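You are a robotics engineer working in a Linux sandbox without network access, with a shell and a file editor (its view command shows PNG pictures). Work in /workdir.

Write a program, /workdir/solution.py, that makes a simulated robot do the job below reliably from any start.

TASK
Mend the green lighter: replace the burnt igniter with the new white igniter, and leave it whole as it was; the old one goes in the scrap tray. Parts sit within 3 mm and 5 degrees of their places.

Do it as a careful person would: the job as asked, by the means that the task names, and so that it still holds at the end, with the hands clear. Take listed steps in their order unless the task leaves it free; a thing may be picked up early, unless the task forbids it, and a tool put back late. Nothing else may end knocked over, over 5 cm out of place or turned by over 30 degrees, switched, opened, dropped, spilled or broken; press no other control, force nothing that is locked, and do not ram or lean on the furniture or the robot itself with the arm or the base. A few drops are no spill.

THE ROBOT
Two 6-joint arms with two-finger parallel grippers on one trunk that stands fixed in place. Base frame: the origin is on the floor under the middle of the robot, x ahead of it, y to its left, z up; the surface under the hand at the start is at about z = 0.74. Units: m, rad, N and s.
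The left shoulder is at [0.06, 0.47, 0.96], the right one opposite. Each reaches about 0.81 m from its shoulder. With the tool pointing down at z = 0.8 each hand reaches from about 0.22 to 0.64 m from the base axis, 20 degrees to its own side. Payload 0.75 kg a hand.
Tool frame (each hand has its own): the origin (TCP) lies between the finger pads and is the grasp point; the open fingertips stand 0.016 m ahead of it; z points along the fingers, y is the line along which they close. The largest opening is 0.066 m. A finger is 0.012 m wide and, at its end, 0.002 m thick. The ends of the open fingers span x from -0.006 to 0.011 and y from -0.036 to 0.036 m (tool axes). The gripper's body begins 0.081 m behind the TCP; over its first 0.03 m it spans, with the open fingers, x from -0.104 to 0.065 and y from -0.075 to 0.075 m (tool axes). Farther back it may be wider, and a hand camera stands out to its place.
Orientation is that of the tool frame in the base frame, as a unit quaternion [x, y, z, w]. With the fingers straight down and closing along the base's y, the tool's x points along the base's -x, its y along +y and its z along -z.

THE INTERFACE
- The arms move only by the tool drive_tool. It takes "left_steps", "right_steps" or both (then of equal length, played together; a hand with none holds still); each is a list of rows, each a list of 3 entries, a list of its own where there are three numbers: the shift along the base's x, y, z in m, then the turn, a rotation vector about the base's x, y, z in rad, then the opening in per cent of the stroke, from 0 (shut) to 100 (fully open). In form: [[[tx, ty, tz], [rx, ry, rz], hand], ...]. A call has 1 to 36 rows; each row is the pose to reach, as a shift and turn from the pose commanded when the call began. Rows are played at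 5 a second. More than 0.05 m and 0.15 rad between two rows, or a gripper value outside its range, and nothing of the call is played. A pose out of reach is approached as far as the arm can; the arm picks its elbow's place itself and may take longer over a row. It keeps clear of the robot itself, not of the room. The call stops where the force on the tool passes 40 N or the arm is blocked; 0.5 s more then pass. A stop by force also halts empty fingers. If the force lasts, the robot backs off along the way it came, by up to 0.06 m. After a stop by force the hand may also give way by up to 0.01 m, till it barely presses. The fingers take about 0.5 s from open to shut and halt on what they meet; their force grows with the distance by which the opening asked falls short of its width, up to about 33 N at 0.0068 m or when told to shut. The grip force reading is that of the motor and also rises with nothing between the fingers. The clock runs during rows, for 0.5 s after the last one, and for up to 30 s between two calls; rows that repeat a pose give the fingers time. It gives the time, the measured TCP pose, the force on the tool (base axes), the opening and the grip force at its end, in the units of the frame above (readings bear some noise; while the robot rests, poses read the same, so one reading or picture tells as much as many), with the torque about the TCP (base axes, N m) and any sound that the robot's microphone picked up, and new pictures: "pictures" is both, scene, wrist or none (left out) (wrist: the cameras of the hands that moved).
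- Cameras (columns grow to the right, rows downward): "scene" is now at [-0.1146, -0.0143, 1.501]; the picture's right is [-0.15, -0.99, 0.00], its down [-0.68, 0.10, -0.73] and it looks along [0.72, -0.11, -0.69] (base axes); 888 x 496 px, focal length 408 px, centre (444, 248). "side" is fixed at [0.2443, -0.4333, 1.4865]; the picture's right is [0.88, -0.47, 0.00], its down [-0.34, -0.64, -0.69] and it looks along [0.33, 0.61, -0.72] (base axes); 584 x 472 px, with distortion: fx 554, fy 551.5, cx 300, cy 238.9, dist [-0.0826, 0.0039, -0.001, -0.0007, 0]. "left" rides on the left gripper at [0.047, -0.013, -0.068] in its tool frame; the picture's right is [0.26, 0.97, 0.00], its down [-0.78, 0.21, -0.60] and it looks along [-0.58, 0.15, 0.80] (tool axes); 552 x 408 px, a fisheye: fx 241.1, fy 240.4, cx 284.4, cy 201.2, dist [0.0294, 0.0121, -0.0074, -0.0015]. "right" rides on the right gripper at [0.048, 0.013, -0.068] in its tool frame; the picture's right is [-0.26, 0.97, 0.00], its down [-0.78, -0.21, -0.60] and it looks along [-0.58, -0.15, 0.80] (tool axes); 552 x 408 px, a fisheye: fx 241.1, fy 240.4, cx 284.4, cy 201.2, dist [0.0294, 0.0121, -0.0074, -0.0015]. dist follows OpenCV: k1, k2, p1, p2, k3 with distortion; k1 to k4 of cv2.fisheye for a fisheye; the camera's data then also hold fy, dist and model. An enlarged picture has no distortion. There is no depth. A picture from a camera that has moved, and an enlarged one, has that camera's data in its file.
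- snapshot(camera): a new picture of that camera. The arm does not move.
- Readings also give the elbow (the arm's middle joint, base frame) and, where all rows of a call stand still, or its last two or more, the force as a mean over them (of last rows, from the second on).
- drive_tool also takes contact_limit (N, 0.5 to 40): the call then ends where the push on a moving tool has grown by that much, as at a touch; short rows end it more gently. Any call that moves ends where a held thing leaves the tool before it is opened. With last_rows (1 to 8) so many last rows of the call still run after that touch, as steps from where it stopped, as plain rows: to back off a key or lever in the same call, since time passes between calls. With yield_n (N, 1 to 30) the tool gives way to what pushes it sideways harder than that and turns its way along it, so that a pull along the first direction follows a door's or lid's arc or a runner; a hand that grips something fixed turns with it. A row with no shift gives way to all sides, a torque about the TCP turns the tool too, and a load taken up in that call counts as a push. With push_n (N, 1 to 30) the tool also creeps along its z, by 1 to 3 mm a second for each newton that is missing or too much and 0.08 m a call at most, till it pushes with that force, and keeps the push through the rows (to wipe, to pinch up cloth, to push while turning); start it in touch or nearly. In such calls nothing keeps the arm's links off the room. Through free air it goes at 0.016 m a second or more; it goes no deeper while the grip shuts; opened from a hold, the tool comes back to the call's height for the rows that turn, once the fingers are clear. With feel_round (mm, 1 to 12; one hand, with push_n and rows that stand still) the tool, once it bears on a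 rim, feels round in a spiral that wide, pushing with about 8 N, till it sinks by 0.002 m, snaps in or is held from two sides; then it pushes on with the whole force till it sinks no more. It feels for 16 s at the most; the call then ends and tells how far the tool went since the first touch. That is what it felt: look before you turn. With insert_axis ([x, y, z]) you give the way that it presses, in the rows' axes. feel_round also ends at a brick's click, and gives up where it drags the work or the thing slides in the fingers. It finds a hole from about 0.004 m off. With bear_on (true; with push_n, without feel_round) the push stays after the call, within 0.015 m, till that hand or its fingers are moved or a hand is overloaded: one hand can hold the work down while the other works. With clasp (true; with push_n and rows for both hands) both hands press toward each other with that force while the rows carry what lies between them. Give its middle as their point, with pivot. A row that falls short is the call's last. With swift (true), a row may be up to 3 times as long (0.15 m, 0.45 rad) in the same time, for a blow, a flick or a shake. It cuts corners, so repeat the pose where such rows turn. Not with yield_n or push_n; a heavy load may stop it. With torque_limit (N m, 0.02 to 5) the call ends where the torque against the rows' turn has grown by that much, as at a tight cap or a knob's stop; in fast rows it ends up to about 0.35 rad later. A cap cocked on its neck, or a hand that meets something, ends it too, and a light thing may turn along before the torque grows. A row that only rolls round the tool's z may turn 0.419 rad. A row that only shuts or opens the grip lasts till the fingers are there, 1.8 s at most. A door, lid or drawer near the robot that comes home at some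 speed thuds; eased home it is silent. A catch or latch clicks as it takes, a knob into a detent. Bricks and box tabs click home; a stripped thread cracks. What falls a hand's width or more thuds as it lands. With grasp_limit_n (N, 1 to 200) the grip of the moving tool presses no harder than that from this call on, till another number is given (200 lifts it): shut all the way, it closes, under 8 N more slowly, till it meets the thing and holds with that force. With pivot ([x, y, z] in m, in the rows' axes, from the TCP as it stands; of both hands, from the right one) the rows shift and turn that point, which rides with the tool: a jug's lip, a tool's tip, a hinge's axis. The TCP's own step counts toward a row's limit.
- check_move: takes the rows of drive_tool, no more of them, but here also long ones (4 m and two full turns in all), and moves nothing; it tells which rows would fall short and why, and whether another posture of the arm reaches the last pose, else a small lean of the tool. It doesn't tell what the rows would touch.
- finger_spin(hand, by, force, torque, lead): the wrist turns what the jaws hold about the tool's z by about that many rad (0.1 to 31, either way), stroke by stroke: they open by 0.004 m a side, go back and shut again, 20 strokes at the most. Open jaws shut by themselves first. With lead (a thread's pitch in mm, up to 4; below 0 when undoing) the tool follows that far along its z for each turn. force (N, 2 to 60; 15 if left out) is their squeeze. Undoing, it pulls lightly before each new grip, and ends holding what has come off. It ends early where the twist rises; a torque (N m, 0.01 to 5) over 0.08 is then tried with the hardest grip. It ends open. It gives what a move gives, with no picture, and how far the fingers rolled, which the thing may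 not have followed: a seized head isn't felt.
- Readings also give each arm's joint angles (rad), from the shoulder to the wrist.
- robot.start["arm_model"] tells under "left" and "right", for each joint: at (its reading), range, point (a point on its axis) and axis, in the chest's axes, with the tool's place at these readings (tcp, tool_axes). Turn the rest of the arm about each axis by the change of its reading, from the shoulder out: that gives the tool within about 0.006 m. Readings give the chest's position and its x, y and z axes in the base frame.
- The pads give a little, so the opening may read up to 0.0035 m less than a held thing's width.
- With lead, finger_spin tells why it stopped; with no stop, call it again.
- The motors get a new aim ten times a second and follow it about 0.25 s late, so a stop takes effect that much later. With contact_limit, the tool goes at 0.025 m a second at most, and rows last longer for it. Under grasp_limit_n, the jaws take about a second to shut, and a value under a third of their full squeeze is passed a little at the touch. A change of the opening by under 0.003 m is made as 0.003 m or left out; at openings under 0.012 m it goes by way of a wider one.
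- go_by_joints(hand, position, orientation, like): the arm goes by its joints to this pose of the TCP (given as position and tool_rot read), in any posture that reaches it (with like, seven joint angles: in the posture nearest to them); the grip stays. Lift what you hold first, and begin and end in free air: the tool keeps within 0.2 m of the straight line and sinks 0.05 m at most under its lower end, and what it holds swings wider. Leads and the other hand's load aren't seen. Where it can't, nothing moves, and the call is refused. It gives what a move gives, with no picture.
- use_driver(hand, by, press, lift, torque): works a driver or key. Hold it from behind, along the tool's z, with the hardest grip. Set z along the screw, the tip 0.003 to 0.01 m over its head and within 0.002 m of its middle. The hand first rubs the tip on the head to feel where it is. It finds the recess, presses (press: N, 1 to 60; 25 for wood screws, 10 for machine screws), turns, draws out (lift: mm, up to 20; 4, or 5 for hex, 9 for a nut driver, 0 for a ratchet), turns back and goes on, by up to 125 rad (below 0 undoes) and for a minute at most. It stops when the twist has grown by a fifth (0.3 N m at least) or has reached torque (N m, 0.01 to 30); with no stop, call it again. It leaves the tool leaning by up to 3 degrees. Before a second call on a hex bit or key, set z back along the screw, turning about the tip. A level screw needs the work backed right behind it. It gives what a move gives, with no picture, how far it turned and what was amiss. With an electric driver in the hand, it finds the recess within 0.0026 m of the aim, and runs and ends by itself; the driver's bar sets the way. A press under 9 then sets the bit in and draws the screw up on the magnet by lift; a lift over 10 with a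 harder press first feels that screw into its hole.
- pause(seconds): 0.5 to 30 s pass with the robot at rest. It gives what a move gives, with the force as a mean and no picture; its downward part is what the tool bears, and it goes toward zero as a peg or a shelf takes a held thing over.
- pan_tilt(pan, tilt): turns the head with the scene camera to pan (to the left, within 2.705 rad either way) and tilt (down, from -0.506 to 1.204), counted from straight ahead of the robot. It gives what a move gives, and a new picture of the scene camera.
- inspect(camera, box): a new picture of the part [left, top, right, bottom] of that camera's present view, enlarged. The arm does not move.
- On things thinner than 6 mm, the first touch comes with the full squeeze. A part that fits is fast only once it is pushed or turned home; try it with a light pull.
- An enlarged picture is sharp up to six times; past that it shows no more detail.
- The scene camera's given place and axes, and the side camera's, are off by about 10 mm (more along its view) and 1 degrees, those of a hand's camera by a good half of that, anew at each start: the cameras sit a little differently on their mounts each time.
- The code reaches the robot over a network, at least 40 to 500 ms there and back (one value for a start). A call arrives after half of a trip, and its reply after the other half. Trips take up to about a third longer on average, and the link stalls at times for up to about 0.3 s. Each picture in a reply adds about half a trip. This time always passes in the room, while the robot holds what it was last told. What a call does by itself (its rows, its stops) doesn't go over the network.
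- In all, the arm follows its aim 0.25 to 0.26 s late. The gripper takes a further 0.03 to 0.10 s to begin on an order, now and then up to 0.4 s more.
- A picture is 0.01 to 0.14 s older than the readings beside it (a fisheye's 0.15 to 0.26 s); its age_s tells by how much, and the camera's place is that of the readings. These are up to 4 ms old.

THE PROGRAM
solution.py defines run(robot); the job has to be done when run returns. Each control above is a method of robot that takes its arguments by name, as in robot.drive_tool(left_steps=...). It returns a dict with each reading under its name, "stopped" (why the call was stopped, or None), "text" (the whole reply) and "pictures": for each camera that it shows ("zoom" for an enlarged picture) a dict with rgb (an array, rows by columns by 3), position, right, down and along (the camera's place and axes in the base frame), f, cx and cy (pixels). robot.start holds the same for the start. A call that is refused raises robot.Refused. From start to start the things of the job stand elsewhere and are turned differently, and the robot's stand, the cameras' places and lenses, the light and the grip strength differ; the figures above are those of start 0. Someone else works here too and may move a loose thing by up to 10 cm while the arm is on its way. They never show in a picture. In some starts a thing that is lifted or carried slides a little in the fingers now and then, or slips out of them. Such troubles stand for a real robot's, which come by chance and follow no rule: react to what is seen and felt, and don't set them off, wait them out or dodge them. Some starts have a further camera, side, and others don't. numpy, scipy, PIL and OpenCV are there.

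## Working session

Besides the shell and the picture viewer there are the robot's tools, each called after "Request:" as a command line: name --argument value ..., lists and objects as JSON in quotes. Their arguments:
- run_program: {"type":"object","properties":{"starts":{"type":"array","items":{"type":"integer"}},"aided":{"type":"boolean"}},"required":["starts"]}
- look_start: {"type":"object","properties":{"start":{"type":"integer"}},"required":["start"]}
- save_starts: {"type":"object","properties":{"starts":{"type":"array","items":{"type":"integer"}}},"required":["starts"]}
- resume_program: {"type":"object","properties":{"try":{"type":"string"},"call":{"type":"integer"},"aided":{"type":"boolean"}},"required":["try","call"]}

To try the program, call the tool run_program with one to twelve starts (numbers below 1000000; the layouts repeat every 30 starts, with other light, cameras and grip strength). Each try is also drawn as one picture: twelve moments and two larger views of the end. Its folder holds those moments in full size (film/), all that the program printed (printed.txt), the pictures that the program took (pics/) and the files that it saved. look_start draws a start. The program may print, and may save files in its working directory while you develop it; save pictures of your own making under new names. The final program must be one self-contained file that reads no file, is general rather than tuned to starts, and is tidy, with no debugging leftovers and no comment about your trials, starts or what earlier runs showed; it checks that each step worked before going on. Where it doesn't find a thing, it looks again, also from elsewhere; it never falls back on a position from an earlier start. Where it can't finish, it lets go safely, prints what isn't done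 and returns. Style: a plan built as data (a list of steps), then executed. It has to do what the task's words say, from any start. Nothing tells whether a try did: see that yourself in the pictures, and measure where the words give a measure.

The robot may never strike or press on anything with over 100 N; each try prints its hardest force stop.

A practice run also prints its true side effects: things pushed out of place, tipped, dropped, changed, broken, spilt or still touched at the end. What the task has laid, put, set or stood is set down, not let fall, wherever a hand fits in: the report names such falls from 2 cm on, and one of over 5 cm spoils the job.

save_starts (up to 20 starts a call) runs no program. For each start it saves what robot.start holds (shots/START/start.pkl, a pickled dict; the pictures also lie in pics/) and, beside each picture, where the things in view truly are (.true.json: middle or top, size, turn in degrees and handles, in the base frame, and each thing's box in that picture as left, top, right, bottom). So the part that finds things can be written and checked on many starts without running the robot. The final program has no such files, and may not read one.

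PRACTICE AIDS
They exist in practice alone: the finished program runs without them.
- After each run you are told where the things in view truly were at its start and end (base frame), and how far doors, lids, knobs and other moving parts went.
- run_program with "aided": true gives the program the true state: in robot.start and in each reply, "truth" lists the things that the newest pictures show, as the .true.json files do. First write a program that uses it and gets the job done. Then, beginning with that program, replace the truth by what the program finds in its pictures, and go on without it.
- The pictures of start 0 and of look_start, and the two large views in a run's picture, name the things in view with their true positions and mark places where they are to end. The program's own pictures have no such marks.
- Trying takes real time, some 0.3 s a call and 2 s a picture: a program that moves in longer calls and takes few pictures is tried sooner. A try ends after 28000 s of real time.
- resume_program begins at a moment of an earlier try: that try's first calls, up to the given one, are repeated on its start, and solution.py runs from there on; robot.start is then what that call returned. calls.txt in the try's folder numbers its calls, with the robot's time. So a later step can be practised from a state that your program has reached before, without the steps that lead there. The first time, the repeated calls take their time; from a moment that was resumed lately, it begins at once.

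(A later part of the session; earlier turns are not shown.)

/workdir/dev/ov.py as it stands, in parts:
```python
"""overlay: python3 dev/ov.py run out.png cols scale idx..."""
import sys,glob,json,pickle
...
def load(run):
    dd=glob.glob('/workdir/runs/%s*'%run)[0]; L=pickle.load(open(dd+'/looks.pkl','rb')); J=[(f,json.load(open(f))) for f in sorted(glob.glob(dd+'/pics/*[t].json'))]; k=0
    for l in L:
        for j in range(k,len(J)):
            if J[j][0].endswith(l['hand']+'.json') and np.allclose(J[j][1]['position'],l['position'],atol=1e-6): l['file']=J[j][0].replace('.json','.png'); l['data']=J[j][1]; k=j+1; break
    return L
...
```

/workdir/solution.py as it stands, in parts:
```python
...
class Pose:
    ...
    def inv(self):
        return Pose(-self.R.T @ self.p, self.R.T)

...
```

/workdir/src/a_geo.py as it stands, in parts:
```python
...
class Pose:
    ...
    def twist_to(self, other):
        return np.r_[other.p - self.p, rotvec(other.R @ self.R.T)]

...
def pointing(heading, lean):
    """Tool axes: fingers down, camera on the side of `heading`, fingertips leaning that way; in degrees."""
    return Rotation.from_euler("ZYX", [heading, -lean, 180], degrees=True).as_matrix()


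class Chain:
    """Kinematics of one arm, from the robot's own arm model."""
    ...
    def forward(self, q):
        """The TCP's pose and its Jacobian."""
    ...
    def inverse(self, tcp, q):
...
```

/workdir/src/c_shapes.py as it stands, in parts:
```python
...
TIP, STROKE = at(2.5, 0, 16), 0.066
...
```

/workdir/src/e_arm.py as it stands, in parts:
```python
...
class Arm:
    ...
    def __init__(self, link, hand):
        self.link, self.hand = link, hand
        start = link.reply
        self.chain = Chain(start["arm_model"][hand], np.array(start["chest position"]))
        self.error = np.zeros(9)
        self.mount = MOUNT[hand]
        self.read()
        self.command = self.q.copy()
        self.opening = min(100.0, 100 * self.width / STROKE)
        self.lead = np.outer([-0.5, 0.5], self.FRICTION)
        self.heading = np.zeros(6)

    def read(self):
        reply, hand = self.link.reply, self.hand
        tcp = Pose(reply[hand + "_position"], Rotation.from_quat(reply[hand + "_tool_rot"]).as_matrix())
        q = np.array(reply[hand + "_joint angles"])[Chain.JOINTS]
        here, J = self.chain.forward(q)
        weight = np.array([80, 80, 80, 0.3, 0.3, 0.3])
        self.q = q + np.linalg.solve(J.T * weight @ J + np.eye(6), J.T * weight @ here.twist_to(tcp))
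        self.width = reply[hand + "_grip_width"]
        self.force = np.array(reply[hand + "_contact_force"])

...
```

```bash
cd /workdir; for i in 6 7 8 9 10 11 12 13 14 15 16; do echo "#### f$i"; cat dev/f$i.py; done | cut -c1-260 | head -c 29000
```

```text
#### f6
def descend(a,g,zs):
    for z in zs: a.move(g(z))
def run(robot):
    d=begin(robot,'023_start0'); L,R,tr=d.L,d.R,d.tr
    RL=tool_R(-90,24); RR=tool_R(90,24)
    d.cover.frame=L.tip@P(1.8,22,17,RL).inv(); tr.hold(d.cover,L,0.002,0.04); d.look(L,{d.cover:COVER},8)
    L.move(L.tip.shifted([0,0.02,0.03])); d.look(L,{d.cover:COVER})
    R.move(R.tip.shifted([0,0,0.003])); R.jaws(0.04); R.move(R.tip.shifted([0,-0.02,0.06]),opening=100)
    W=Pose.flat(0.36,0.19,TABLE_Z-SEAM*MM,0); at=lambda z:W.shifted([0,0,z*MM])@d.cover.frame.inv()
    descend(L,at,(60,20,8,2,-1)); d.look(L,{d.cover:COVER}); d.truth('green case'); L.jaws(0.066); L.move(L.tip.shifted([0,0,0.05])); tr.lay(d.cover,d.cover.pose,TABLE_Z-SEAM*MM,0.002,0.02); d.look(L,{d.cover:COVER,d.board:BOARD},8)
    tr.lay(d.lighter,d.lighter.pose,TABLE_Z,0.005,0.03); S={d.lighter:SHELL,d.board:BOARD}
    g=lambda x,y,z,Rm:d.lighter.pose@P(x,y,z,Rm)
    R.move(R.tip.shifted([0,-0.08,0.05]))
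    L.move(g(0,70,70,RL)); d.look(L,S,16); d.truth('green l','burnt','trigger','tank')
    for x,y,z,Rm in ((0,70,40,RL),(0,40,40,RL),(0,100,40,RL),(0,130,40,RL),(35,70,40,RL),(-35,70,40,RL),(0,30,40,tool_R(-90,5))):
        L.move(g(x,y,z,Rm)); d.look(L,S,8)
        d.zoom(L,d.lighter.pose(np.array([8,60,10])*MM),70)
    L.move(g(0,200,120,RL))
    for x,y,z,Rm in ((0,40,70,RR),(5,60,40,RR),(5,90,40,RR)):
        R.move(g(x,y,z,Rm)); d.look(R,S,8)
        d.zoom(R,d.lighter.pose(np.array([8,60,10])*MM),70)
    d.dump()
#### f7
def descend(a,g,zs):
    for z in zs: a.move(g(z))
def run(robot):
    d=begin(robot,'026_start0'); L,R,tr=d.L,d.R,d.tr
    RL=tool_R(-90,24); RR=tool_R(90,24); S={d.lighter:SHELL+TRIGGER}
    g=lambda z:d.lighter.pose@P(2.45,31,z,RR)
    R.move(g(45),opening=62); R.move(g(35)); d.look(R,S); descend(R,g,(24,19,16.5)); d.show(R,'at',g(16.5)); d.look(R,S); R.jaws(0); d.show(R,'grip')
    d.trigger.frame=d.lighter.pose; tr.hold(d.trigger,R,0.001,0.02)
    for z in (20,26,40): R.move(g(z),free=False); d.show(R,'up',g(z))
    tr.lay(d.lighter,d.lighter.pose,TABLE_Z,0.002,0.02); d.look(R,{d.lighter:SHELL,d.trigger:TRIGGER}); d.truth('green l','trigger','burnt'); d.zoom(R,d.lighter.pose([0,0.035,0.01]),75)
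    d.dump()
#### f8
def descend(a,g,zs):
    for z in zs: a.move(g(z))
def run(robot):
    d=begin(robot,'027_start0'); L,R,tr=d.L,d.R,d.tr
    RL=tool_R(-90,24); RR=tool_R(90,24); S={d.lighter:SHELL}
    W=Pose.flat(0.295,-0.09,TABLE_Z-6*MM,0); at=lambda z:W.shifted([0,0,z*MM])@d.trigger.frame.inv()
    descend(R,at,(35,15,6,2,0)); d.show(R,'park'); R.jaws(0.042); R.move(R.tip.shifted([0,0,0.035])); tr.lay(d.trigger,d.trigger.pose,TABLE_Z-6*MM,0.002,0.02)
    d.look(R,{d.trigger:TRIGGER,d.lighter:SHELL}); d.truth('trigger')
    g=lambda z:d.lighter.pose@P(6.2,62,z,RR)
    R.move(d.lighter.pose@P(0,20,45,RR),opening=33); d.look(R,S);d.zoom(R,d.lighter.pose([0,0.025,0.01]),75)
    R.move(g(40)); R.move(g(32)); d.look(R,S); descend(R,g,(22,18,15.5)); d.show(R,'at',g(15.5)); d.look(R,S); R.jaws(0); d.show(R,'grip')
    for z in (19,25,40): R.move(g(z),free=False); d.show(R,'up',g(z))
    d.look(R,{}); d.truth('green l','burnt'); d.zoom(R,d.lighter.pose([0,0.06,0.01]),75)
    d.dump()
#### f9
def descend(a,g,zs):
    for z in zs: a.move(g(z))
def run(robot):
    d=begin(robot,'028_start0'); L,R,tr=d.L,d.R,d.tr
    RL=tool_R(-90,24); RR=tool_R(90,24); S={d.lighter:SHELL}
    for dx,dy in ((0,0),(1,0),(-1,0),(-2,0),(0,1.5),(0,-1.5)):
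        g=lambda z:d.lighter.pose@P(6.4+dx,62.7+dy,z,RR)
        R.move(g(34)); R.move(g(28)); tr.lay(d.lighter,d.lighter.pose,TABLE_Z,0.002,0.02); d.look(R,S); descend(R,g,(23,21,20))
        out=[]
        for z in (18.5,17,15.5,14):
            R.move(g(z),free=False); out.append(np.round(d.lighter.pose.inv()(R.tip.p)*1e3,1))
        print('TEST',dx,dy,*out,R.force,d.link.heard); d.truth('burnt')
        R.move(g(34),free=False)
    d.dump()
#### f10
def descend(a,g,zs):
    for z in zs: a.move(g(z))
def run(robot):
    d=begin(robot,'029_start0'); L,R,tr=d.L,d.R,d.tr
    RL=tool_R(-90,24); RR=tool_R(90,24); S={d.lighter:SHELL}; B={d.board:BOARD}
    R.move(R.tip.shifted([0,0,0.03]))
    t=lambda z:P(485,-135,755+z,RR)
    R.move(P(470,-190,880,RR)); d.look(R,B,8); R.move(t(70)); d.look(R,B,8); descend(R,t,(30,15,9,7)); d.show(R,'tray'); d.truth('burnt'); R.jaws(0.025); R.move(t(60)); d.look(R,B); d.truth('burnt')
    R.move(P(330,-200,860,RR))
    n=lambda z:P(485,284,751+z,RL)
    L.move(P(470,330,900,RL),opening=40); d.look(L,B,8); L.move(n(70)); d.look(L,B,8); L.move(n(35)); d.look(L,B); d.zoom(L,np.array([.485,.285,.757]),70)
    descend(L,n,(16,10,7.5)); d.look(L,B); L.jaws(0); d.show(L,'grip'); d.look(L,B); L.move(n(40)); d.look(L,B); d.zoom(L,L.tip.p,70); d.truth('white')
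    g=lambda z:d.lighter.pose@P(6.2,62,z,RL)
    tr.lay(d.lighter,d.lighter.pose,TABLE_Z,0.003,0.02)
    L.move(g(70)); d.look(L,S,12); L.move(g(40)); d.look(L,S);  L.move(g(30)); d.look(L,S); d.zoom(L,L.tip.p,70); d.truth('white','green l')
    d.dump()
#### f11
def descend(a,g,zs,**k):
    for z in zs: a.move(g(z),**k)
def rel(d,p): return fmt(d.lighter.pose.inv()@p)
def run(robot):
    d=begin(robot,'030_start0'); L,R,tr=d.L,d.R,d.tr
    RL=tool_R(-90,24); RR=tool_R(90,24); S={d.lighter:SHELL}; B={d.board:BOARD}
    d.new.frame=L.tip@P(0,-0.6,6.5,RL).inv(); tr.hold(d.new,L,0.001,0.02); d.look(L,{d.new:IGNITER,d.lighter:SHELL})
    g=lambda z:d.lighter.pose@SEAT.shifted([0,-0.0003,z*MM])@d.new.frame.inv()
    descend(L,g,(9,6.5,5)); d.look(L,{d.new:IGNITER,d.lighter:SHELL}); print(rel(d,d.new.pose))
    for z in (3,1,-1): L.move(g(z),free=False); print(rel(d,d.new.pose),L.force,d.link.heard)
    L.jaws(0.022); L.move(L.tip.shifted([0,0,0.02])); tr.lay(d.lighter,d.lighter.pose,TABLE_Z,0.002,0.02); tr.lay(d.new,d.lighter.pose@SEAT,TABLE_Z+0.009,0.002,0.03); d.look(L,{d.new:IGNITER,d.lighter:SHELL}); print(rel(d,d.new.pose)); d.zoom(L,d.new.pose.p,70
    L.move(d.lighter.pose@P(0,200,110,RL))
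    t=lambda z:d.trigger.pose@P(2.45,31,z,RR)
    T={d.trigger:TRIGGER,d.lighter:SHELL}
    tr.lay(d.trigger,d.trigger.pose,TABLE_Z-6*MM,0.004,0.03)
    R.move(t(70),opening=62); d.look(R,T,16); R.move(t(40)); d.look(R,T); descend(R,t,(24,19,16.5)); R.jaws(0); tr.hold(d.trigger,R,0.001,0.02); R.move(R.tip.shifted([0,0,0.04]))
    g=lambda z:d.lighter.pose.shifted([0,0,z*MM])@d.trigger.frame.inv()
    descend(R,g,(35,22)); d.look(R,T); descend(R,g,(15,12,10)); d.look(R,T); print(rel(d,d.trigger.pose))
    for z in (7,4,1.5,-1): R.move(g(z),free=False); print(rel(d,d.trigger.pose),R.force,d.link.heard)
    R.jaws(0.041); R.move(R.tip.shifted([0,0,0.02])); tr.lay(d.lighter,d.lighter.pose,TABLE_Z,0.002,0.02); tr.lay(d.trigger,d.lighter.pose,TABLE_Z,0.002,0.03); d.look(R,T); print(rel(d,d.trigger.pose)); d.zoom(R,d.lighter.pose([0,0.03,0.01]),75); d.truth('whit
    R.move(d.lighter.pose@P(0,-80,80,RR))
    d.dump()
#### f12
def descend(a,g,zs,**k):
    for z in zs: a.move(g(z),**k)
def rel(d,p): return fmt(d.lighter.pose.inv()@p)
def run(robot):
    d=begin(robot,'031_start0'); L,R,tr=d.L,d.R,d.tr
    RL=tool_R(-90,24); RR=tool_R(90,24); S={d.lighter:SHELL}; B={d.board:BOARD}
    R.move(d.lighter.pose@P(0,-110,90,RR))
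    c=lambda z:d.cover.pose@P(1.8,22,z,RL)
    tr.lay(d.cover,d.cover.pose,TABLE_Z-SEAM*MM,0.004,0.03); C={d.cover:COVER}
    L.move(c(80),opening=100); d.look(L,C,16); L.move(c(45)); d.look(L,C); descend(L,c,(30,24))
    for z in (21,19,17.5): L.ease(c(z)); d.show(L,'ease',c(z))
    L.jaws(0); tr.hold(d.cover,L,0.001,0.02); L.move(L.tip.shifted([0,0,0.05])); d.look(L,C)
    g=lambda z:d.lighter.pose.shifted([0,0,z*MM])@d.cover.frame.inv()
    L.move(g(40).shifted([0,0.11,0])); d.look(L,{d.lighter:SHELL+BARREL,d.cover:COVER}); L.move(g(30)); d.look(L,{d.lighter:BARREL,d.cover:COVER})
    descend(L,g,(20,14))
    for z in (11,9,7,5,3.5,2,0.5,-1): L.ease(g(z),free=z>8); print(z,rel(d,d.cover.pose),L.force,d.link.heard)
    d.look(L,{d.lighter:BARREL,d.cover:COVER}); d.truth('green')
    L.jaws(0.066); L.move(L.tip.shifted([0,0,0.03])); d.truth('green'); d.look(L,{d.lighter:CLOSED+BARREL}); d.truth('green')
    d.dump()
#### f13
def run(robot):
    d=begin(robot,'032_start0'); L,R,tr=d.L,d.R,d.tr
    RL=tool_R(-90,24); RR=tool_R(90,24)
    for p in ((200,100,100),(100,300,200),(100,100,50),(-50,200,60)): L.move(d.lighter.pose@P(*p,RL))
    L.move(d.lighter.pose@P(6,62,70,RL)); L.move(d.lighter.pose@P(6,62,60,RL))
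    def step(dc,rest=1): L.play([L.command+np.array(dc)*1e-3],rest=rest)
    step([0,0,0,0,0,0])
    for k in range(4): step([0,3,0,0,0,0])
    for j,a in ((3,4),(4,4),(5,4),(2,4),(0,2)):
        for v in (1,1,1,1,-1,-1,-1,-1,-1,-1,1,1,1,1): step(np.eye(6)[j]*v*a)
    d.dump()
#### f14
def descend(a,g,zs,**k):
    for z in zs: a.move(g(z),**k)
def rel(d,p): return fmt(d.lighter.pose.inv()@p)
def run(robot):
    d=begin(robot,'032_start0'); L,R,tr=d.L,d.R,d.tr
    RL=tool_R(-90,0); RR=tool_R(90,24)
    g=lambda z:d.lighter.pose@P(-2,60,z,RL)
    L.move(g(60),opening=25); L.move(g(45)); descend(L,g,(33,29)); L.move(g(26),free=False); c0=L.command; print(rel(d,L.tip))
    for F in (4,8,12,16,20,24):
        L.play([c0+L.torques(-UP*F)]); print(F,rel(d,L.tip),L.force,np.round((L.command-L.q)*1e3),d.link.reply['stopped'],d.link.heard); d.truth('green case')
        if d.link.heard: break
    L.play([c0]); L.move(g(60),free=False); d.truth('green')
    d.dump()
#### f15
def descend(a,g,zs,**k):
    for z in zs: a.move(g(z),**k)
def rel(d,p): return np.round(d.lighter.pose.inv()(p.p)*1e3,1)
def run(robot):
    d=begin(robot,'035_start0'); L,R,tr=d.L,d.R,d.tr
    RL=tool_R(-90,24); RR=tool_R(90,24); S={d.lighter:CLOSED}
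    g=lambda z:d.lighter.pose@P(-0.6,52,z,RL); c=lambda y:(lambda z:d.lighter.pose@P(BARREL_X,y,z,RR))
    L.move(g(50),opening=100); tr.lay(d.lighter,d.lighter.pose,TABLE_Z,0.003,0.02); d.look(L,S); descend(L,g,(25,13,8)); L.jaws(0); 
    R.move(c(-112)(60),opening=62); tr.lay(d.lighter,d.lighter.pose,TABLE_Z,0.003,0.02); d.look(R,S); d.look(L,S); descend(R,c(-112),(30,14,8)); d.look(R,S); R.jaws(0); d.show(R,'grip'); d.truth('collar','green l')
    for y in (-80,-55,-48,-42,-36,-32):
        R.move(c(y)(9),free=y<-50); print(y,rel(d,R.tip),R.force,rel(d,L.tip),L.force,d.link.heard); d.truth('collar','green l')
    d.look(R,S)
    cr,cl=R.command,L.command; ax=d.lighter.pose.R[:,1]
    for F in (4,8,12,16,20,25):
        if d.link.heard: break
        L.play([cl-L.torques(ax*F)]); R.play([cr+R.torques(ax*F)]); print(F,rel(d,R.tip),R.force,rel(d,L.tip),L.force,d.link.reply['stopped'],d.link.heard); d.truth('collar','green l')
    R.play([cr]); L.play([cl]); R.jaws(0.04); R.move(R.tip.shifted([0,0,0.04])); d.look(R,S); d.truth('collar','green l')
    d.dump()
#### f16
def run(robot):
    d=begin(robot); L,R,tr=d.L,d.R,d.tr
    for a,Rm,rest in ((L,tool_R(-90,24),P(330,360,920,tool_R(-90,24))),(R,tool_R(90,24),P(330,-300,920,tool_R(90,24)))):
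        a.move(P(*(a.tip.p*1e3),tool_R(-90 if a is L else 90,0))); a.move(rest)
    for a,Rm,rest in ((L,tool_R(-90,24),P(330,360,920,tool_R(-90,24))),(R,tool_R(90,24),P(330,-300,920,tool_R(90,24)))):
        for name,off in (('A',(0,0,12)),('B',(5,0,12)),('C',(4,4*(1 if a is L else -1),14)),('D',(8,0,8))):
            out=[]
            a.move(P(420,20*(1 if a is L else -1),830,Rm))
            g=lambda o:P(366+o[0],10+o[1],790+o[2],Rm)
            for k in range(4):
                a.move(g(off)); a.move(g((0,0,0))); m=a.tip.p-g((0,0,0)).p; a.move(g((0,0,-3)),free=False); m2=a.tip.p-g((0,0,-3)).p
                out.append('%5.1f %4.1f %4.1f >%4.1f %4.1f %4.1f |'%(*(m*1e3),*(m2*1e3)))
            print(a.hand[0],name,*out)
        a.move(rest)
    d.dump()
```

```bash
cd /workdir; ls runs | tail -20; ls shots/0 shots/0/pics; cat shots/0/pics/000_scene.true.json | head -c 5000
```

```text
020_start0
021_start0
022_start0
023_start0
024_start0
025_start0
026_start0
027_start0
028_start0
029_start0
030_start0
031_start0
032_start0
033_start0
034_start0
035_start0
036_start0
037_start0
037_start1
037_start2
shots/0:
pics
start.pkl

shots/0/pics:
000_left.json
000_left.png
000_left.true.json
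000_right.json
000_right.png
000_right.true.json
000_scene.json
000_scene.png
000_scene.true.json
000_side.json
000_side.png
000_side.true.json
{"time_s": 0.0, "things": [{"name": "white igniter", "centre": [0.485, 0.285, 0.757], "size": [0.041, 0.012, 0.012], "yaw": -90.0, "tilt": 0, "foot_top_z": [0.751, 0.763], "box": [262, 319, 282, 328]}, {"name": "red trigger", "centre": [0.574, 0.172, 0.764], "size": [0.047, 0.031, 0.015], "yaw": -90.0, "tilt": 0, "foot_top_z": [0.757, 0.772]}, {"name": "green case cover", "centre": [0.572, 0.202, 0.771], "size": [0.182, 0.054, 0.013], "yaw": -90.0, "tilt": 0, "foot_top_z": [0.764, 0.777], "box": [272, 276, 343, 300]}, {"name": "nose collar", "centre": [0.565, 0.116, 0.764], "size": [0.024, 0.024, 0.026], "yaw": 88.0, "tilt": 90, "foot_top_z": [0.752, 0.776], "box": [342, 282, 355, 293]}, {"name": "scrap tray", "top": [0.485, -0.135, 0.755], "size": [0.094, 0.084], "yaw": -90.0}, {"name": "scrap tray", "centre": [0.485, -0.135, 0.762], "size": [0.1, 0.09, 0.022], "yaw": -90.0, "tilt": 0, "foot_top_z": [0.751, 0.773], "box": [432, 284, 479, 321]}, {"name": "green lighter", "centre": [0.572, 0.146, 0.76], "size": [0.294, 0.054, 0.018], "yaw": -90.0, "tilt": 0, "foot_top_z": [0.751, 0.769], "box": [274, 280, 395, 303]}, {"name": "gas lighter board", "centre": [0.555, 0.12, 0.745], "size": [0.64, 0.26, 0.011], "yaw": -90.0, "tilt": 0, "foot_top_z": [0.74, 0.751], "box": [194, 249, 487, 358]}]}
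```

```bash
cd /workdir; for i in 1 2 3 4 5; do echo "#### f$i"; cat dev/f$i.py; done | cut -c1-300; cat old/src1/c_shapes.py | grep -n -A4 "BARREL\b\|SEAT"; python3 - <<'E'
import json,glob
for s in range(20):
    t=json.load(open(f'/workdir/shots/{s}/pics/000_scene.true.json'))['things']
    print(s,[(x['name'][:7],x['centre'][:2],x['yaw']) for x in t if 'centre' in x and x['name'] in('white igniter','scrap tray','green lighter','gas lighter board')])
E
```

```text
#### f1
def run(robot):
    d=begin(robot); L,R,tr=d.L,d.R,d.tr
    RL=tool_R(-86,22); RR=tool_R(90,24)
    tr.lay(d.board,Pose.flat(0.555,0.12,0,0),BOARD_Z,0.002,0.003); tr.lay(d.lighter,Pose.flat(0.572,0.146,0,0),BOARD_Z,0.005,0.02)
    R.move(P(330,-250,960,tool_R(120,15,90))); d.cal(R)
    L.move(P(500,250,930,RL)); L.move(P(572,195,850,RL)); d.cal(L)
    S={d.board:BOARD,d.lighter:CLOSED}
    d.look(L,S,24)
    g=lambda z:d.lighter.pose@P(-0.6,52,z,RL)
    L.reach(g(45)); d.look(L,S,8); L.reach(g(7)); d.show(L,'at',g(7)); d.look(L,S)
    L.jaws(0); d.show(L,'grip'); tr.hold(d.lighter,L,0.001,0.02); d.look(L,S)
    L.move(L.tip.shifted([0,0,0.04])); d.look(L,S); d.truth('green lighter')
    W=Pose.flat(0.36,-0.04,TABLE_Z,0)
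    at=lambda z:W.shifted([0,0,z*MM])@d.lighter.frame.inv()
    L.move(at(45)); d.look(L,S); L.reach(at(10)); d.look(L,S); L.move(at(-2),free=False); d.show(L,'down'); d.look(L,S); d.truth('green lighter')
    tr.lay(d.lighter,d.lighter.pose,TABLE_Z,0.002,0.01); d.look(L,S)
    S={d.board:BOARD,d.lighter:CLOSED+BARREL}
    c=lambda y,z:d.lighter.pose@P(BARREL_X,y,z,RR)
    R.move(c(-40,110)); d.look(R,S,24); d.look(R,S,6)
    R.move(c(-32,60)); d.look(R,S,8)
    R.reach(c(-32,35)); d.look(R,S,8); d.truth('green lighter','collar')
    R.reach(c(-32,7),opening=60); d.look(R,S); d.show(R,'at',c(-32,7)); R.jaws(0); d.show(R,'grip')
    for i in range(5):
        R.move(R.tip.shifted([0,-0.012,0]),free=False); d.show(R,'pull'); d.show(L)
    d.look(R,{d.lighter:CLOSED}); d.truth('green lighter','collar')
    R.jaws(0.04); R.move(R.tip.shifted([0,-0.01,0.05])); L.jaws(0.066); L.move(L.tip.shifted([0,0.02,0.05]))
    tr.lay(d.lighter,d.lighter.pose,TABLE_Z,0.002,0.01); d.look(L,S,8); d.look(R,S,8); d.truth('green lighter','collar')
    d.dump()
#### f2
def run(robot):
    d=begin(robot,'015_start0'); L,R,tr=d.L,d.R,d.tr
    R.move(R.tip.shifted([0,-0.1,0.1]))
    RL=tool_R(-86,24); g=P(300,40,742,RL)
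    L.move(L.tip.shifted([-0.06,0.02,0])); L.jaws(0.01); L.reach(g.shifted([0,0,0.01])); L.move(g.shifted([0,0,-0.001]),free=False); d.show(L)
    c0=L.command.copy()
    for k in range(1,9):
        L.play([c0+np.array([0,.01,0,0,0,0])*k],rest=2); d.show(L,str(k))
        if d.link.reply['stopped']: break
        if k%3==0: d.link.call('pause',seconds=2.0); d.show(L,' pause')
#### f3
def run(robot):
    d=begin(robot,'015_start0'); L,R,tr=d.L,d.R,d.tr
    RL=tool_R(-86,24); RR=tool_R(90,24); S={d.lighter:CLOSED}; SH=np.array([0,1.,0,0,0,0])
    gl=lambda z:d.lighter.pose@P(-3.2,82,z,RL); gr=lambda z:d.lighter.pose@P(1.9,18,z,RR)
    L.move(gl(70).shifted([0,0.03,0])); R.jaws(0.066); R.move(gr(55)); R.move(gr(40)); d.look(R,S,8)
    for z in (25,15,9,6,4.5): R.move(gr(z)); d.show(R,'at',gr(z))
    R.jaws(0); d.show(R,'grip'); R.play([R.command+0.04*SH]); d.show(R,'press')
    tr.lay(d.lighter,d.lighter.pose,TABLE_Z,0.002,0.01); d.look(R,S)
    L.move(gl(50)); L.move(gl(40)); d.look(L,S)
    for z in (28,21,18.5,17): L.move(gl(z)); d.show(L,'at',gl(z))
    L.jaws(0); d.show(L,'grip')
    c0=L.command; z0=L.tip.p[2]
    for k in range(1,12):
        L.play([c0-SH*(0.04+0.008*k)]); d.show(L,'pull %d'%k); print('       R',np.round(R.tip.p*1e3,1),R.force)
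        if L.tip.p[2]>z0+0.012 or d.link.reply['stopped']: break
    d.look(L,{}); d.look(R,{}); d.truth('green','burnt','trigger')
    d.dump()
#### f4
def run(robot):
    d=begin(robot,'019_start0'); L,R,tr=d.L,d.R,d.tr
    z0=L.tip.p[2]; still=[[[0,0,0],[0,0,0],0]]
    def t(h,n,**k):
        try:
            r=d.link.call('drive_tool',**{h+'_steps':still*n},**k); print([l for l in r['text'].splitlines() if not l.startswith(('left','right','chest','head','time','truth'))][:3])
        except robot.Refused as e: print('refused',e)
        d.show(L,str(k)); d.show(R)
    t('right',15,push_n=22,bear_on=True,insert_axis=[0,0,-1])
    for n in (12,16,20,23,26):
        t('left',12,push_n=n,insert_axis=[0,0,1])
        if L.tip.p[2]>z0+0.012 or d.link.reply['stopped']: break
    d.look(L,{}); d.look(R,{}); d.truth('green','burnt','trigger')
    d.dump()
#### f5
def descend(a,g,zs):
    for z in zs: a.move(g(z))
def run(robot):
    d=begin(robot,'015_start0'); L,R,tr=d.L,d.R,d.tr
    RL=tool_R(-90,24); RR=tool_R(90,24); S={d.lighter:CLOSED}; SH=np.array([0,1.,0,0,0,0])
    gl=lambda z:d.lighter.pose@P(1.8,22,z,RL); c=lambda y:(lambda z:d.lighter.pose@P(BARREL_X-1,y,z,RR))
    descend(R,c(-60),(40,22,12,8)); R.jaws(0); R.move(c(-90)(9),free=False); R.move(c(-125)(9),free=False); R.jaws(0.04); R.move(c(-125)(45)); 
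    R.move(c(-46)(55),opening=45); R.move(c(-46)(40)); tr.lay(d.lighter,d.lighter.pose,TABLE_Z,0.003,0.02); d.look(R,S,8); d.truth('collar','lighter')
    c=lambda y:(lambda z:d.lighter.pose@P(BARREL_X,y,z,RR))
    descend(R,c(-44),(22,12,8,6)); R.jaws(0); d.show(R,'grip'); R.play([R.command+0.05*SH]); d.show(R,'press')
    L.move(gl(50)); L.move(gl(40)); tr.lay(d.lighter,d.lighter.pose,TABLE_Z,0.003,0.02); d.look(L,S); d.truth('lighter')
    descend(L,gl,(28,21,18.5,17)); L.jaws(0); d.show(L,'grip')
    c0=L.command; z0=L.tip.p[2]
    for k in range(1,10):
        L.play([c0-SH*(0.04+0.009*k)]); d.show(L,'pull %d'%k); print('       R',np.round(R.tip.p*1e3,1),R.force)
        if L.tip.p[2]>z0+0.02 or d.link.reply['stopped']: break
    d.look(L,{}); d.look(R,{}); d.truth('green','burnt','trigger')
    d.dump()
21:BARREL = [Edges.straight("cool", [(BARREL_X + s * BARREL_RADIUS, y) for y in (-140, -48)[::s]], ROD, 3.0)
22-          for s in (1, -1)]
23-CLOSED = [Edges.curved("green", OUTLINE, UPPER_WALL + LOWER_WALL)]
24-BOARD = [Edges.straight("cool", [(-128, -318), (128, -318), (128, 318), (-128, 318), (-128, -318)], [(0, 0)], 5.0)]
25-
--
57:SEAT = Pose(np.array([6.2, 63.2, 9.0]) * MM)
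58-IGNITER = [Edges.straight("warm", [(5.7, 8.8), (5.7, 20.5), (-5.7, 20.5), (-5.7, 8.8)], [(0, 0.5), (0, 11.5)], 0.8),
59-           Edges.straight("warm", [(-5.7, 8.8), (5.7, 8.8)], [(0, 11.7)], 0.8),
60-           Edges.straight("light", [(-6, 8.8), (-6, -11), (6, -11), (6, 8.8)], [(0, 11.6)], 0.8),
61-           Edges.straight("dark", [(-3.6, -12), (-3.6, -20.4), (3.6, -20.4), (3.6, -12)], [(0, 2.6), (0, 9.4)], 0.8)]
0 [('white i', [0.485, 0.285], -90.0), ('scrap t', [0.485, -0.135], -90.0), ('green l', [0.572, 0.146], -90.0), ('gas lig', [0.555, 0.12], -90.0)]
1 [('white i', [0.485, 0.284], -90.0), ('scrap t', [0.485, -0.135], -90.0), ('green l', [0.572, 0.146], -90.0), ('gas lig', [0.555, 0.12], -90.0)]
2 [('white i', [0.485, 0.284], -90.0), ('scrap t', [0.485, -0.135], -90.0), ('gas lig', [0.555, 0.12], -90.0), ('green l', [0.572, 0.146], -90.0)]
3 [('white i', [0.485, 0.285], -90.0), ('scrap t', [0.485, -0.135], -90.0), ('gas lig', [0.555, 0.12], -90.0), ('green l', [0.572, 0.146], -90.0)]
4 [('white i', [0.485, 0.285], -90.0), ('scrap t', [0.485, -0.135], -90.0), ('green l', [0.572, 0.146], -90.0), ('gas lig', [0.555, 0.12], -90.0)]
5 [('white i', [0.485, 0.284], -90.0), ('scrap t', [0.485, -0.135], -90.0), ('gas lig', [0.555, 0.12], -90.0), ('green l', [0.572, 0.146], -90.0)]
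6 [('white i', [0.485, 0.284], -90.0), ('scrap t', [0.485, -0.135], -90.0), ('gas lig', [0.555, 0.12], -90.0), ('green l', [0.572, 0.146], -90.0)]
7 [('white i', [0.485, 0.284], -90.0), ('scrap t', [0.485, -0.135], -90.0), ('gas lig', [0.555, 0.12], -90.0), ('green l', [0.572, 0.146], -90.0)]
8 [('white i', [0.485, 0.284], -90.0), ('scrap t', [0.485, -0.135], -90.0), ('gas lig', [0.555, 0.12], -90.0), ('green l', [0.572, 0.146], -90.0)]
9 [('white i', [0.485, 0.285], -90.0), ('scrap t', [0.485, -0.135], -90.0), ('gas lig', [0.555, 0.12], -90.0), ('green l', [0.572, 0.146], -90.0)]
10 [('white i', [0.485, 0.285], -90.0), ('scrap t', [0.485, -0.135], -90.0), ('green l', [0.572, 0.146], -90.0), ('gas lig', [0.555, 0.12], -90.0)]
11 [('white i', [0.485, 0.284], -90.0), ('scrap t', [0.485, -0.135], -90.0), ('green l', [0.572, 0.146], -90.0), ('gas lig', [0.555, 0.12], -90.0)]
12 [('white i', [0.485, 0.284], -90.0), ('scrap t', [0.485, -0.135], -90.0), ('gas lig', [0.555, 0.12], -90.0), ('green l', [0.572, 0.146], -90.0)]
13 [('white i', [0.485, 0.284], -90.0), ('scrap t', [0.485, -0.135], -90.0), ('green l', [0.572, 0.146], -90.0), ('gas lig', [0.555, 0.12], -90.0)]
14 [('white i', [0.485, 0.284], -90.0), ('scrap t', [0.485, -0.135], -90.0), ('green l', [0.572, 0.146], -90.0), ('gas lig', [0.555, 0.12], -90.0)]
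15 [('white i', [0.485, 0.285], -90.0), ('scrap t', [0.485, -0.135], -90.0), ('green l', [0.572, 0.146], -90.0), ('gas lig', [0.555, 0.12], -90.0)]
16 [('white i', [0.485, 0.285], -90.0), ('scrap t', [0.485, -0.135], -90.0), ('gas lig', [0.555, 0.12], -90.0), ('green l', [0.572, 0.146], -90.0)]
17 [('white i', [0.485, 0.284], -90.0), ('scrap t', [0.485, -0.135], -90.0), ('green l', [0.572, 0.146], -90.0), ('gas lig', [0.555, 0.12], -90.0)]
18 [('white i', [0.485, 0.285], -90.0), ('scrap t', [0.485, -0.135], -90.0), ('gas lig', [0.555, 0.12], -90.0), ('green l', [0.572, 0.146], -90.0)]
19 [('white i', [0.485, 0.284], -90.0), ('scrap t', [0.485, -0.135], -90.0), ('gas lig', [0.555, 0.12], -90.0), ('green l', [0.572, 0.146], -90.0)]
```

View /workdir/start0/pics/000_scene.png

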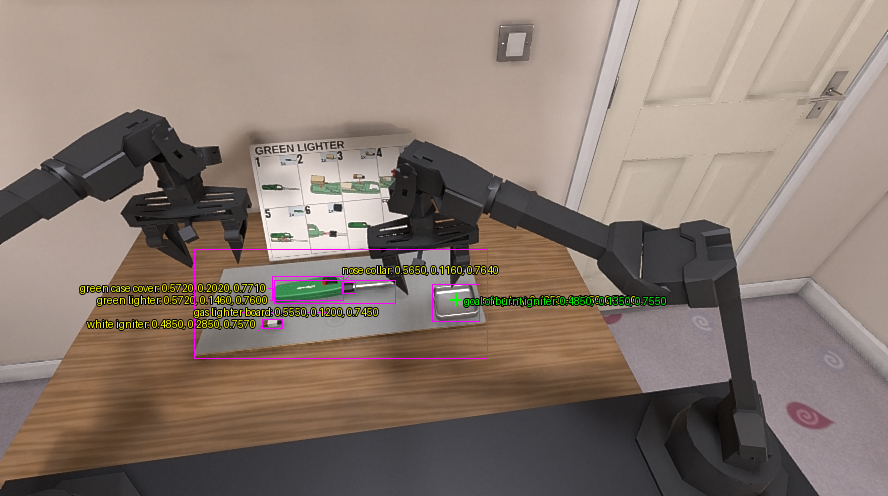

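```bash
cd /workdir; cat runs/036_start0/printed.txt | cut -c1-220 | grep -v "   T" | tail -14; python3 - <<'E'
exec(open('dev/ov.py').read().replace("[a-e]_","[a-c]_"))
st=pickle.load(open('shots/0/start.pkl','rb'))
for run,hand,n in (('036_start0','right',16),('036_start0','left',16),('035_start0','left',8),('023_start0','left',8)):
    raw=pickle.load(open('runs/%s/raw.pkl'%run,'rb')) if glob.glob('runs/%s/raw.pkl'%run) else None
    if not raw: continue
    ch=Chain(st['arm_model'][hand],np.array(st['chest position'])); print(run,hand)
    for r in [r for r in raw if r['control']=='drive_tool'][-n:]:
        q=np.array(r[hand+'_joint angles'])[Chain.JOINTS]; c=r['cmd'][hand=='right']; J=ch.forward(q)[1]
        print(np.round((c-q)*1e3),np.round(J.T@np.r_[r[hand+'_contact_force'],r[hand+'_moment']],2),r[hand+'_contact_force'])
E
```

```text
look  right tip [ 344.2 -167.3  796.3] d [ 0.3  0.2  0.2  0.  -0.  -0. ] | lighter 1.00 5 [357. -55. 740.] [ 0.  -0.  -2.5]
look  left tip [359.   -2.1 746.7] d [ 0.4 -0.   0.2  0.1 -0.   0. ] | lighter 0.99 163 [356.5 -55.  740. ] [-0.   0.  -3.3]
look  right tip [ 343.1 -167.6  747.6] d [0. 0. 0. 0. 0. 0.] | lighter 0.00 0 [356.5 -55.  740. ] [-0.   0.  -3.3]
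grip right tip [ 343.7 -167.4  747.5]  F [-4.6 -4.1  3.9] w 0.0235 32.8 e [-14.  36. -22.  85.  11. -99.]  []
-80 [ -7.2 -81.3   7.7] [-6.8 -6.8  3.6] [-0.4 52.6  6.5] [-2.5  2.6  3. ] []
-55 [ -8.7 -55.5   8.5] [-3.5 -4.7  4.8] [-0.3 52.5  6.5] [-3.3  5.6  2.7] []
-48 [ -6.7 -48.7   7.6] [-6.  -6.1  3.7] [-0.3 52.4  6.5] [-3.4  4.4  2.4] []
-42 [ -6.  -43.3   8.1] [-3.7 -5.4  4.4] [ 1.4 53.4  6.7] [-4.7  5.8  3.6] []
-36 [ -5.9 -37.7   8.1] [-5.9 -8.8  5.6] [ 1.4 53.3  6.7] [-1.7  6.   3.5] []
-32 [ -4.3 -35.9   8. ] [ -7.3 -15.2   9. ] [ 2.6 54.4  6.5] [-3.2  7.7  4.3] []
look  right tip [349.  -90.9 747.5] d [-1.2 -0.3 -0.5 -0.1  0.1  0.1] | lighter 0.10 5 [356.7 -55.  740. ] [-0.   0.  -3.3]
4 [ -6.9 -33.5   7.7] [ -7.1 -12.5   4.8] [ 2.3 53.9  6.8] [-6.  13.8  3.3] None []
8 [ -7.3 -31.9   8. ] [ -5.2 -15.2   5.5] [ 2.5 53.9  6.8] [-1.9 15.2  3.8] None ['heard: snap']
look  right tip [347.7 -83.4 788.2] d [ 0.  -0.   0.1 -0.  -0.1  0.2] | lighter 0.83 53 [356.5 -55.  740. ] [-0.   0.  -3.4]
036_start0 right
[-13.  18. -21.  52.  19. -64.] [ 0.38 -0.58  1.57 -0.23  0.95 -0.09] [-4.1, -3.5, 4.5]
[-13.  35. -21.  85.  12. -99.] [ 0.12 -0.39  1.83 -0.16  0.7   0.03] [-4.6, -4.1, 3.9]
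[ -78.   -4.   66.  167.    0. -239.] [ 0.17  0.18  3.13 -0.3   1.06  0.01] [-6.8, -6.8, 3.6]
[ -57.    2.   52.  157.   -3. -225.] [ 0.06 -0.79  1.51 -0.19  0.98 -0.05] [-3.5, -4.7, 4.8]
[ -18.   20.   -1.  105.    5. -127.] [ 0.31 -0.16  2.52 -0.21  1.02  0.01] [-6.0, -6.1, 3.7]
[ -14.   24.   -5.  101.   -3. -117.] [-0.12 -0.7   1.66 -0.22  0.86 -0.05] [-3.7, -5.4, 4.4]
[ -13.   24.   -8.   97.    2. -108.] [-0.44 -0.72  2.76 -0.31  1.06  0.01] [-5.9, -8.8, 5.6]
[  -5.   28.  -14.  103.   -1. -105.] [-1.69 -1.22  4.22 -0.65  1.56 -0.05] [-7.3, -15.2, 9.0]
[  1.  32. -24.  92.   2. -88.] [-0.9  -0.47  3.31 -0.47  1.32 -0.04] [-5.7, -10.6, 5.8]
[  -5.   32.  -21.  104.   -0. -102.] [-0.97  0.38  4.46 -0.58  1.61 -0.02] [-7.1, -12.5, 4.8]
[   2.   29.  -25.  105.   -2. -102.] [-1.54 -0.22  4.28 -0.61  1.47  0.  ] [-6.6, -13.7, 6.2]
[  2.  28. -23.  93.  -4. -81.] [-2.27  0.38  4.76 -1.07  1.45 -0.21] [-5.2, -15.2, 5.5]
[ 11.  23. -31.  80.  -2. -71.] [-1.48 -3.86 -1.32 -0.32 -0.1  -0.26] [1.5, -4.4, 9.6]
[ -3.  29. -21.  76.  -0. -71.] [-1.17 -2.59 -0.82 -0.31  0.05 -0.24] [1.5, -3.4, 6.8]
[ -5.  29. -19.  78.   2. -84.] [ 0.28 -0.2   1.62 -0.06  0.75  0.04] [-4.1, -4.1, 2.6]
[  -6.  125.  -12.  183.  -80. -196.] [-0.66  2.73  1.7  -0.28 -0.02  0.03] [0.5, -1.2, -6.0]
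036_start0 left
[ -6.   6. -10.  45.  -9. -48.] [ 0.31 -0.02  1.32 -0.15  0.84 -0.01] [-3.2, 3.9, 1.9]
[ -6.   6.  -8.  45.  -9. -48.] [-0.03 -0.62  0.84 -0.19  0.62 -0.06] [-2.4, 3.9, 2.7]
[ -6.   6.  -8.  44.  -9. -48.] [ 0.38 -0.97  0.41 -0.02  0.51 -0.03] [-2.5, 2.6, 3.0]
[ -6.   6.  -8.  44.  -9. -48.] [-0.17 -0.3   1.48 -0.23  0.89 -0.02] [-3.3, 5.6, 2.7]
[ -6.   6.  -8.  44.  -9. -48.] [ 0.22 -0.26  1.29 -0.12  0.83  0.01] [-3.4, 4.4, 2.4]
[ -3.   6.  -6.  45.  -9. -47.] [ 0.42 -0.59  1.59 -0.16  1.11 -0.04] [-4.7, 5.8, 3.6]
[ -3.   6.  -6.  45. -11. -47.] [-1.01 -0.86  1.01 -0.34  0.65 -0.04] [-1.7, 6.0, 3.5]
[ -1.   4.  -6.  45. -11. -47.] [-0.93 -1.01  1.44 -0.21  0.89  0.05] [-3.2, 7.7, 4.3]
[ -1.   4.  -3.  52. -14. -50.] [-1.43  1.66  4.86 -0.73  2.27  0.1 ] [-6.6, 14.4, 2.3]
[  6.   1.  -9.  54. -16. -48.] [-1.49  0.89  4.19 -0.59  2.06  0.1 ] [-6.0, 13.8, 3.3]
[  5.   1.  -7.  61. -16. -54.] [-3.26  0.71  3.16 -0.82  1.49  0.06] [-1.0, 12.5, 2.7]
[ 14.  -2. -13.  63. -15. -52.] [-3.72  0.52  3.71 -1.03  1.72  0.05] [-1.9, 15.2, 3.8]
[ 14.  -2. -13.  62. -15. -52.] [-3.83  0.02  2.3  -1.1   1.13 -0.07] [1.2, 11.4, 3.5]
[ 17.  -2. -15.  51. -13. -41.] [-1.41 -2.15 -0.61 -0.17  0.23 -0.1 ] [1.4, 3.3, 4.9]
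[ -6.   4.  -3.  50. -11. -48.] [-0.05 -1.53 -1.02  0.1  -0.11 -0.04] [0.8, -0.7, 2.7]
[ -6.   4.  -3.  50. -11. -48.] [-0.56 -2.52 -1.46  0.04 -0.13 -0.07] [1.5, 0.1, 4.7]
035_start0 left
[ -62. -123.  271.  374. -516. -300.] [-0.32  1.96  4.64 -0.1   3.16 -0.05] [-8.5, 14.6, 0.4]
[ -6. -20.  -8.  37.  19. -29.] [ 0.11 -1.47 -0.78  0.   -0.04 -0.03] [-0.1, -0.1, 2.6]
[ -4. -18.   1.  22.   4. -15.] [ 0.42 -1.53 -1.45  0.21 -0.49  0.01] [1.2, -3.3, 2.1]
[ -7. -10.   7.  13. -15.  -9.] [ 0.16 -2.22 -1.9   0.05 -0.56 -0.04] [2.0, -3.5, 3.2]
[ -9.  -7.  10.  19. -21. -12.] [-0.22 -1.62  0.07 -0.06  0.89 -0.04] [-1.5, 3.2, 4.4]
[ -3.  -5.   9.  19. -22. -11.] [ 0.26 -6.27 -4.46  0.13 -1.13 -0.03] [2.8, -5.1, 9.6]
[ -3.   6.  14.  17. -21. -11.] [-0.31 -3.34 -2.47 -0.   -0.62  0.02] [2.5, -2.9, 5.1]
[ -1.  48.  33.  19. -97. -11.] [-0.09  2.77  1.51  0.03 -0.04  0.02] [-0.3, 0.7, -5.2]
```

```bash
cd /workdir; grep -n "ROD\b\|BARREL_RADIUS" old/src1/c_shapes.py | head -5; python3 - <<'E'
exec(open('dev/ov.py').read().replace("[a-e]_","[a-c]_"))
st=pickle.load(open('shots/0/start.pkl','rb'))
print(st.keys()); print(st['text'][:1500])
for hand,h,pts in (('left',-90,[(572,198,758),(572,198,810),(620,198,758),(660,198,758),(485,285,758),(360,12,747),(360,212,747),(330,360,920),(445,290,950)]),('right',90,[(485,-135,762),(353,-162,748),(295,-59,750),(366,22,756),(330,-300,920),(445,-100,950)])):
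    ch=Chain(st['arm_model'][hand],np.array(st['chest position'])); print(hand,ch.range.T)
    q0=np.array(st[hand+'_joint angles'])[Chain.JOINTS]
    for p in pts:
        g=at(*p,pointing(h,24))@TIP.inv(); q=ch.inverse(g,q0); print(p,q.round(2),np.abs(ch.forward(q)[0].twist_to(g)).max().round(5))
E
```

```text
8:BARREL_X, BARREL_RADIUS, BARREL_TIP = -6.8, 5.0, -147.0
20:ROD = [(BARREL_RADIUS * (1 - np.cos(a)), SEAM + BARREL_RADIUS * np.sin(a)) for a in np.linspace(-1.5, 1.5, 21)]
21:BARREL = [Edges.straight("cool", [(BARREL_X + s * BARREL_RADIUS, y) for y in (-140, -48)[::s]], ROD, 3.0)
dict_keys(['stopped', 'text', 'time_s', 'left_position', 'left_tool_rot', 'left_contact_force', 'left_moment', 'left_grip_width', 'left_finger_force', 'left_joint angles', 'left_elbow', 'right_position', 'right_tool_rot', 'right_contact_force', 'right_moment', 'right_grip_width', 'right_finger_force', 'right_joint angles', 'right_elbow', 'chest position', 'chest axes', 'head pan, tilt', 'pictures', 'arm_model'])
time_s: 0.0
left_position: [0.3609, 0.2633, 1.0886]
left_tool_rot: [0.0, 1.0, 0.003, -0.004]
left_contact_force: [0.6, -1.0, -0.5]
left_moment: [-0.02, 0.0, 0.02]
left_grip_width: 0.0659
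left_finger_force: 0.1
left_joint angles: [0.602, 0.031, 0.0, 1.438, 0.0, 1.682, 0.602]
left_elbow: [0.1171, 0.4311, 1.258]
right_position: [0.2866, -0.0444, 1.0596]
right_tool_rot: [-0.001, 1.0, -0.005, -0.003]
right_contact_force: [-0.2, -0.1, 0.3]
right_moment: [-0.02, 0.01, 0.01]
right_grip_width: 0.0659
right_finger_force: 0.1
right_joint angles: [1.08, 0.476, 0.0, 0.894, 0.002, 1.785, 1.079]
right_elbow: [0.15, -0.302, 1.199]
chest position: [0.0002, -0.0001, 0.9601]
chest axes: [[1.0, 0.0004, 0.0], [-0.0004, 1.0, 0.0], [0.0, 0.0, 1.0]]
head pan, tilt: [-0.154, 0.757]
left [[-3.0543 -1.8151  0.0349 -3.0543 -1.8326 -3.0543]
 [ 3.0543  1.2217  3.1067  3.0543  2.1991  3.0543]]
(572, 198, 758) [0.34 0.93 1.11 0.47 1.   1.67] 0.0
(572, 198, 810) [0.34 0.84 1.1  0.45 1.09 1.72] 0.0
(620, 198, 758) [0.31 1.15 0.67 0.43 1.21 1.75] 0.0
(660, 198, 758) [0.29 1.45 0.05 0.39 1.51 1.87] 0.02062
(485, 285, 758) [0.22 0.63 1.73 0.6  0.78 1.35] 0.0
(360, 12, 747) [0.89 0.75 1.54 0.49 0.58 2.08] 0.0
(360, 212, 747) [0.51 0.47 2.13 0.87 0.48 1.31] 0.0
(330, 360, 920) [ 0.07 -0.16  2.25  0.48  1.07  1.4 ] 0.0
(445, 290, 950) [0.23 0.18 1.73 0.45 1.17 1.64] 0.0
right [[-3.0543 -1.8151  0.0349 -3.0543 -1.8326 -3.0543]
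 [ 3.0543  1.2217  3.1067  3.0543  2.1991  3.0543]]
(485, -135, 762) [0.52 0.76 1.45 0.52 0.78 1.75] 0.0
(353, -162, 748) [0.64 0.51 2.04 0.82 0.46 1.49] 0.0
(295, -59, 750) [0.94 0.57 1.9  0.66 0.4  1.93] 0.0
(366, 22, 756) [0.92 0.81 1.37 0.41 0.66 2.2 ] 0.0
(330, -300, 920) [ 0.29 -0.13  2.22  0.49  0.98  1.6 ] 0.0
(445, -100, 950) [0.63 0.44 1.33 0.37 1.14 2.08] 0.0
```

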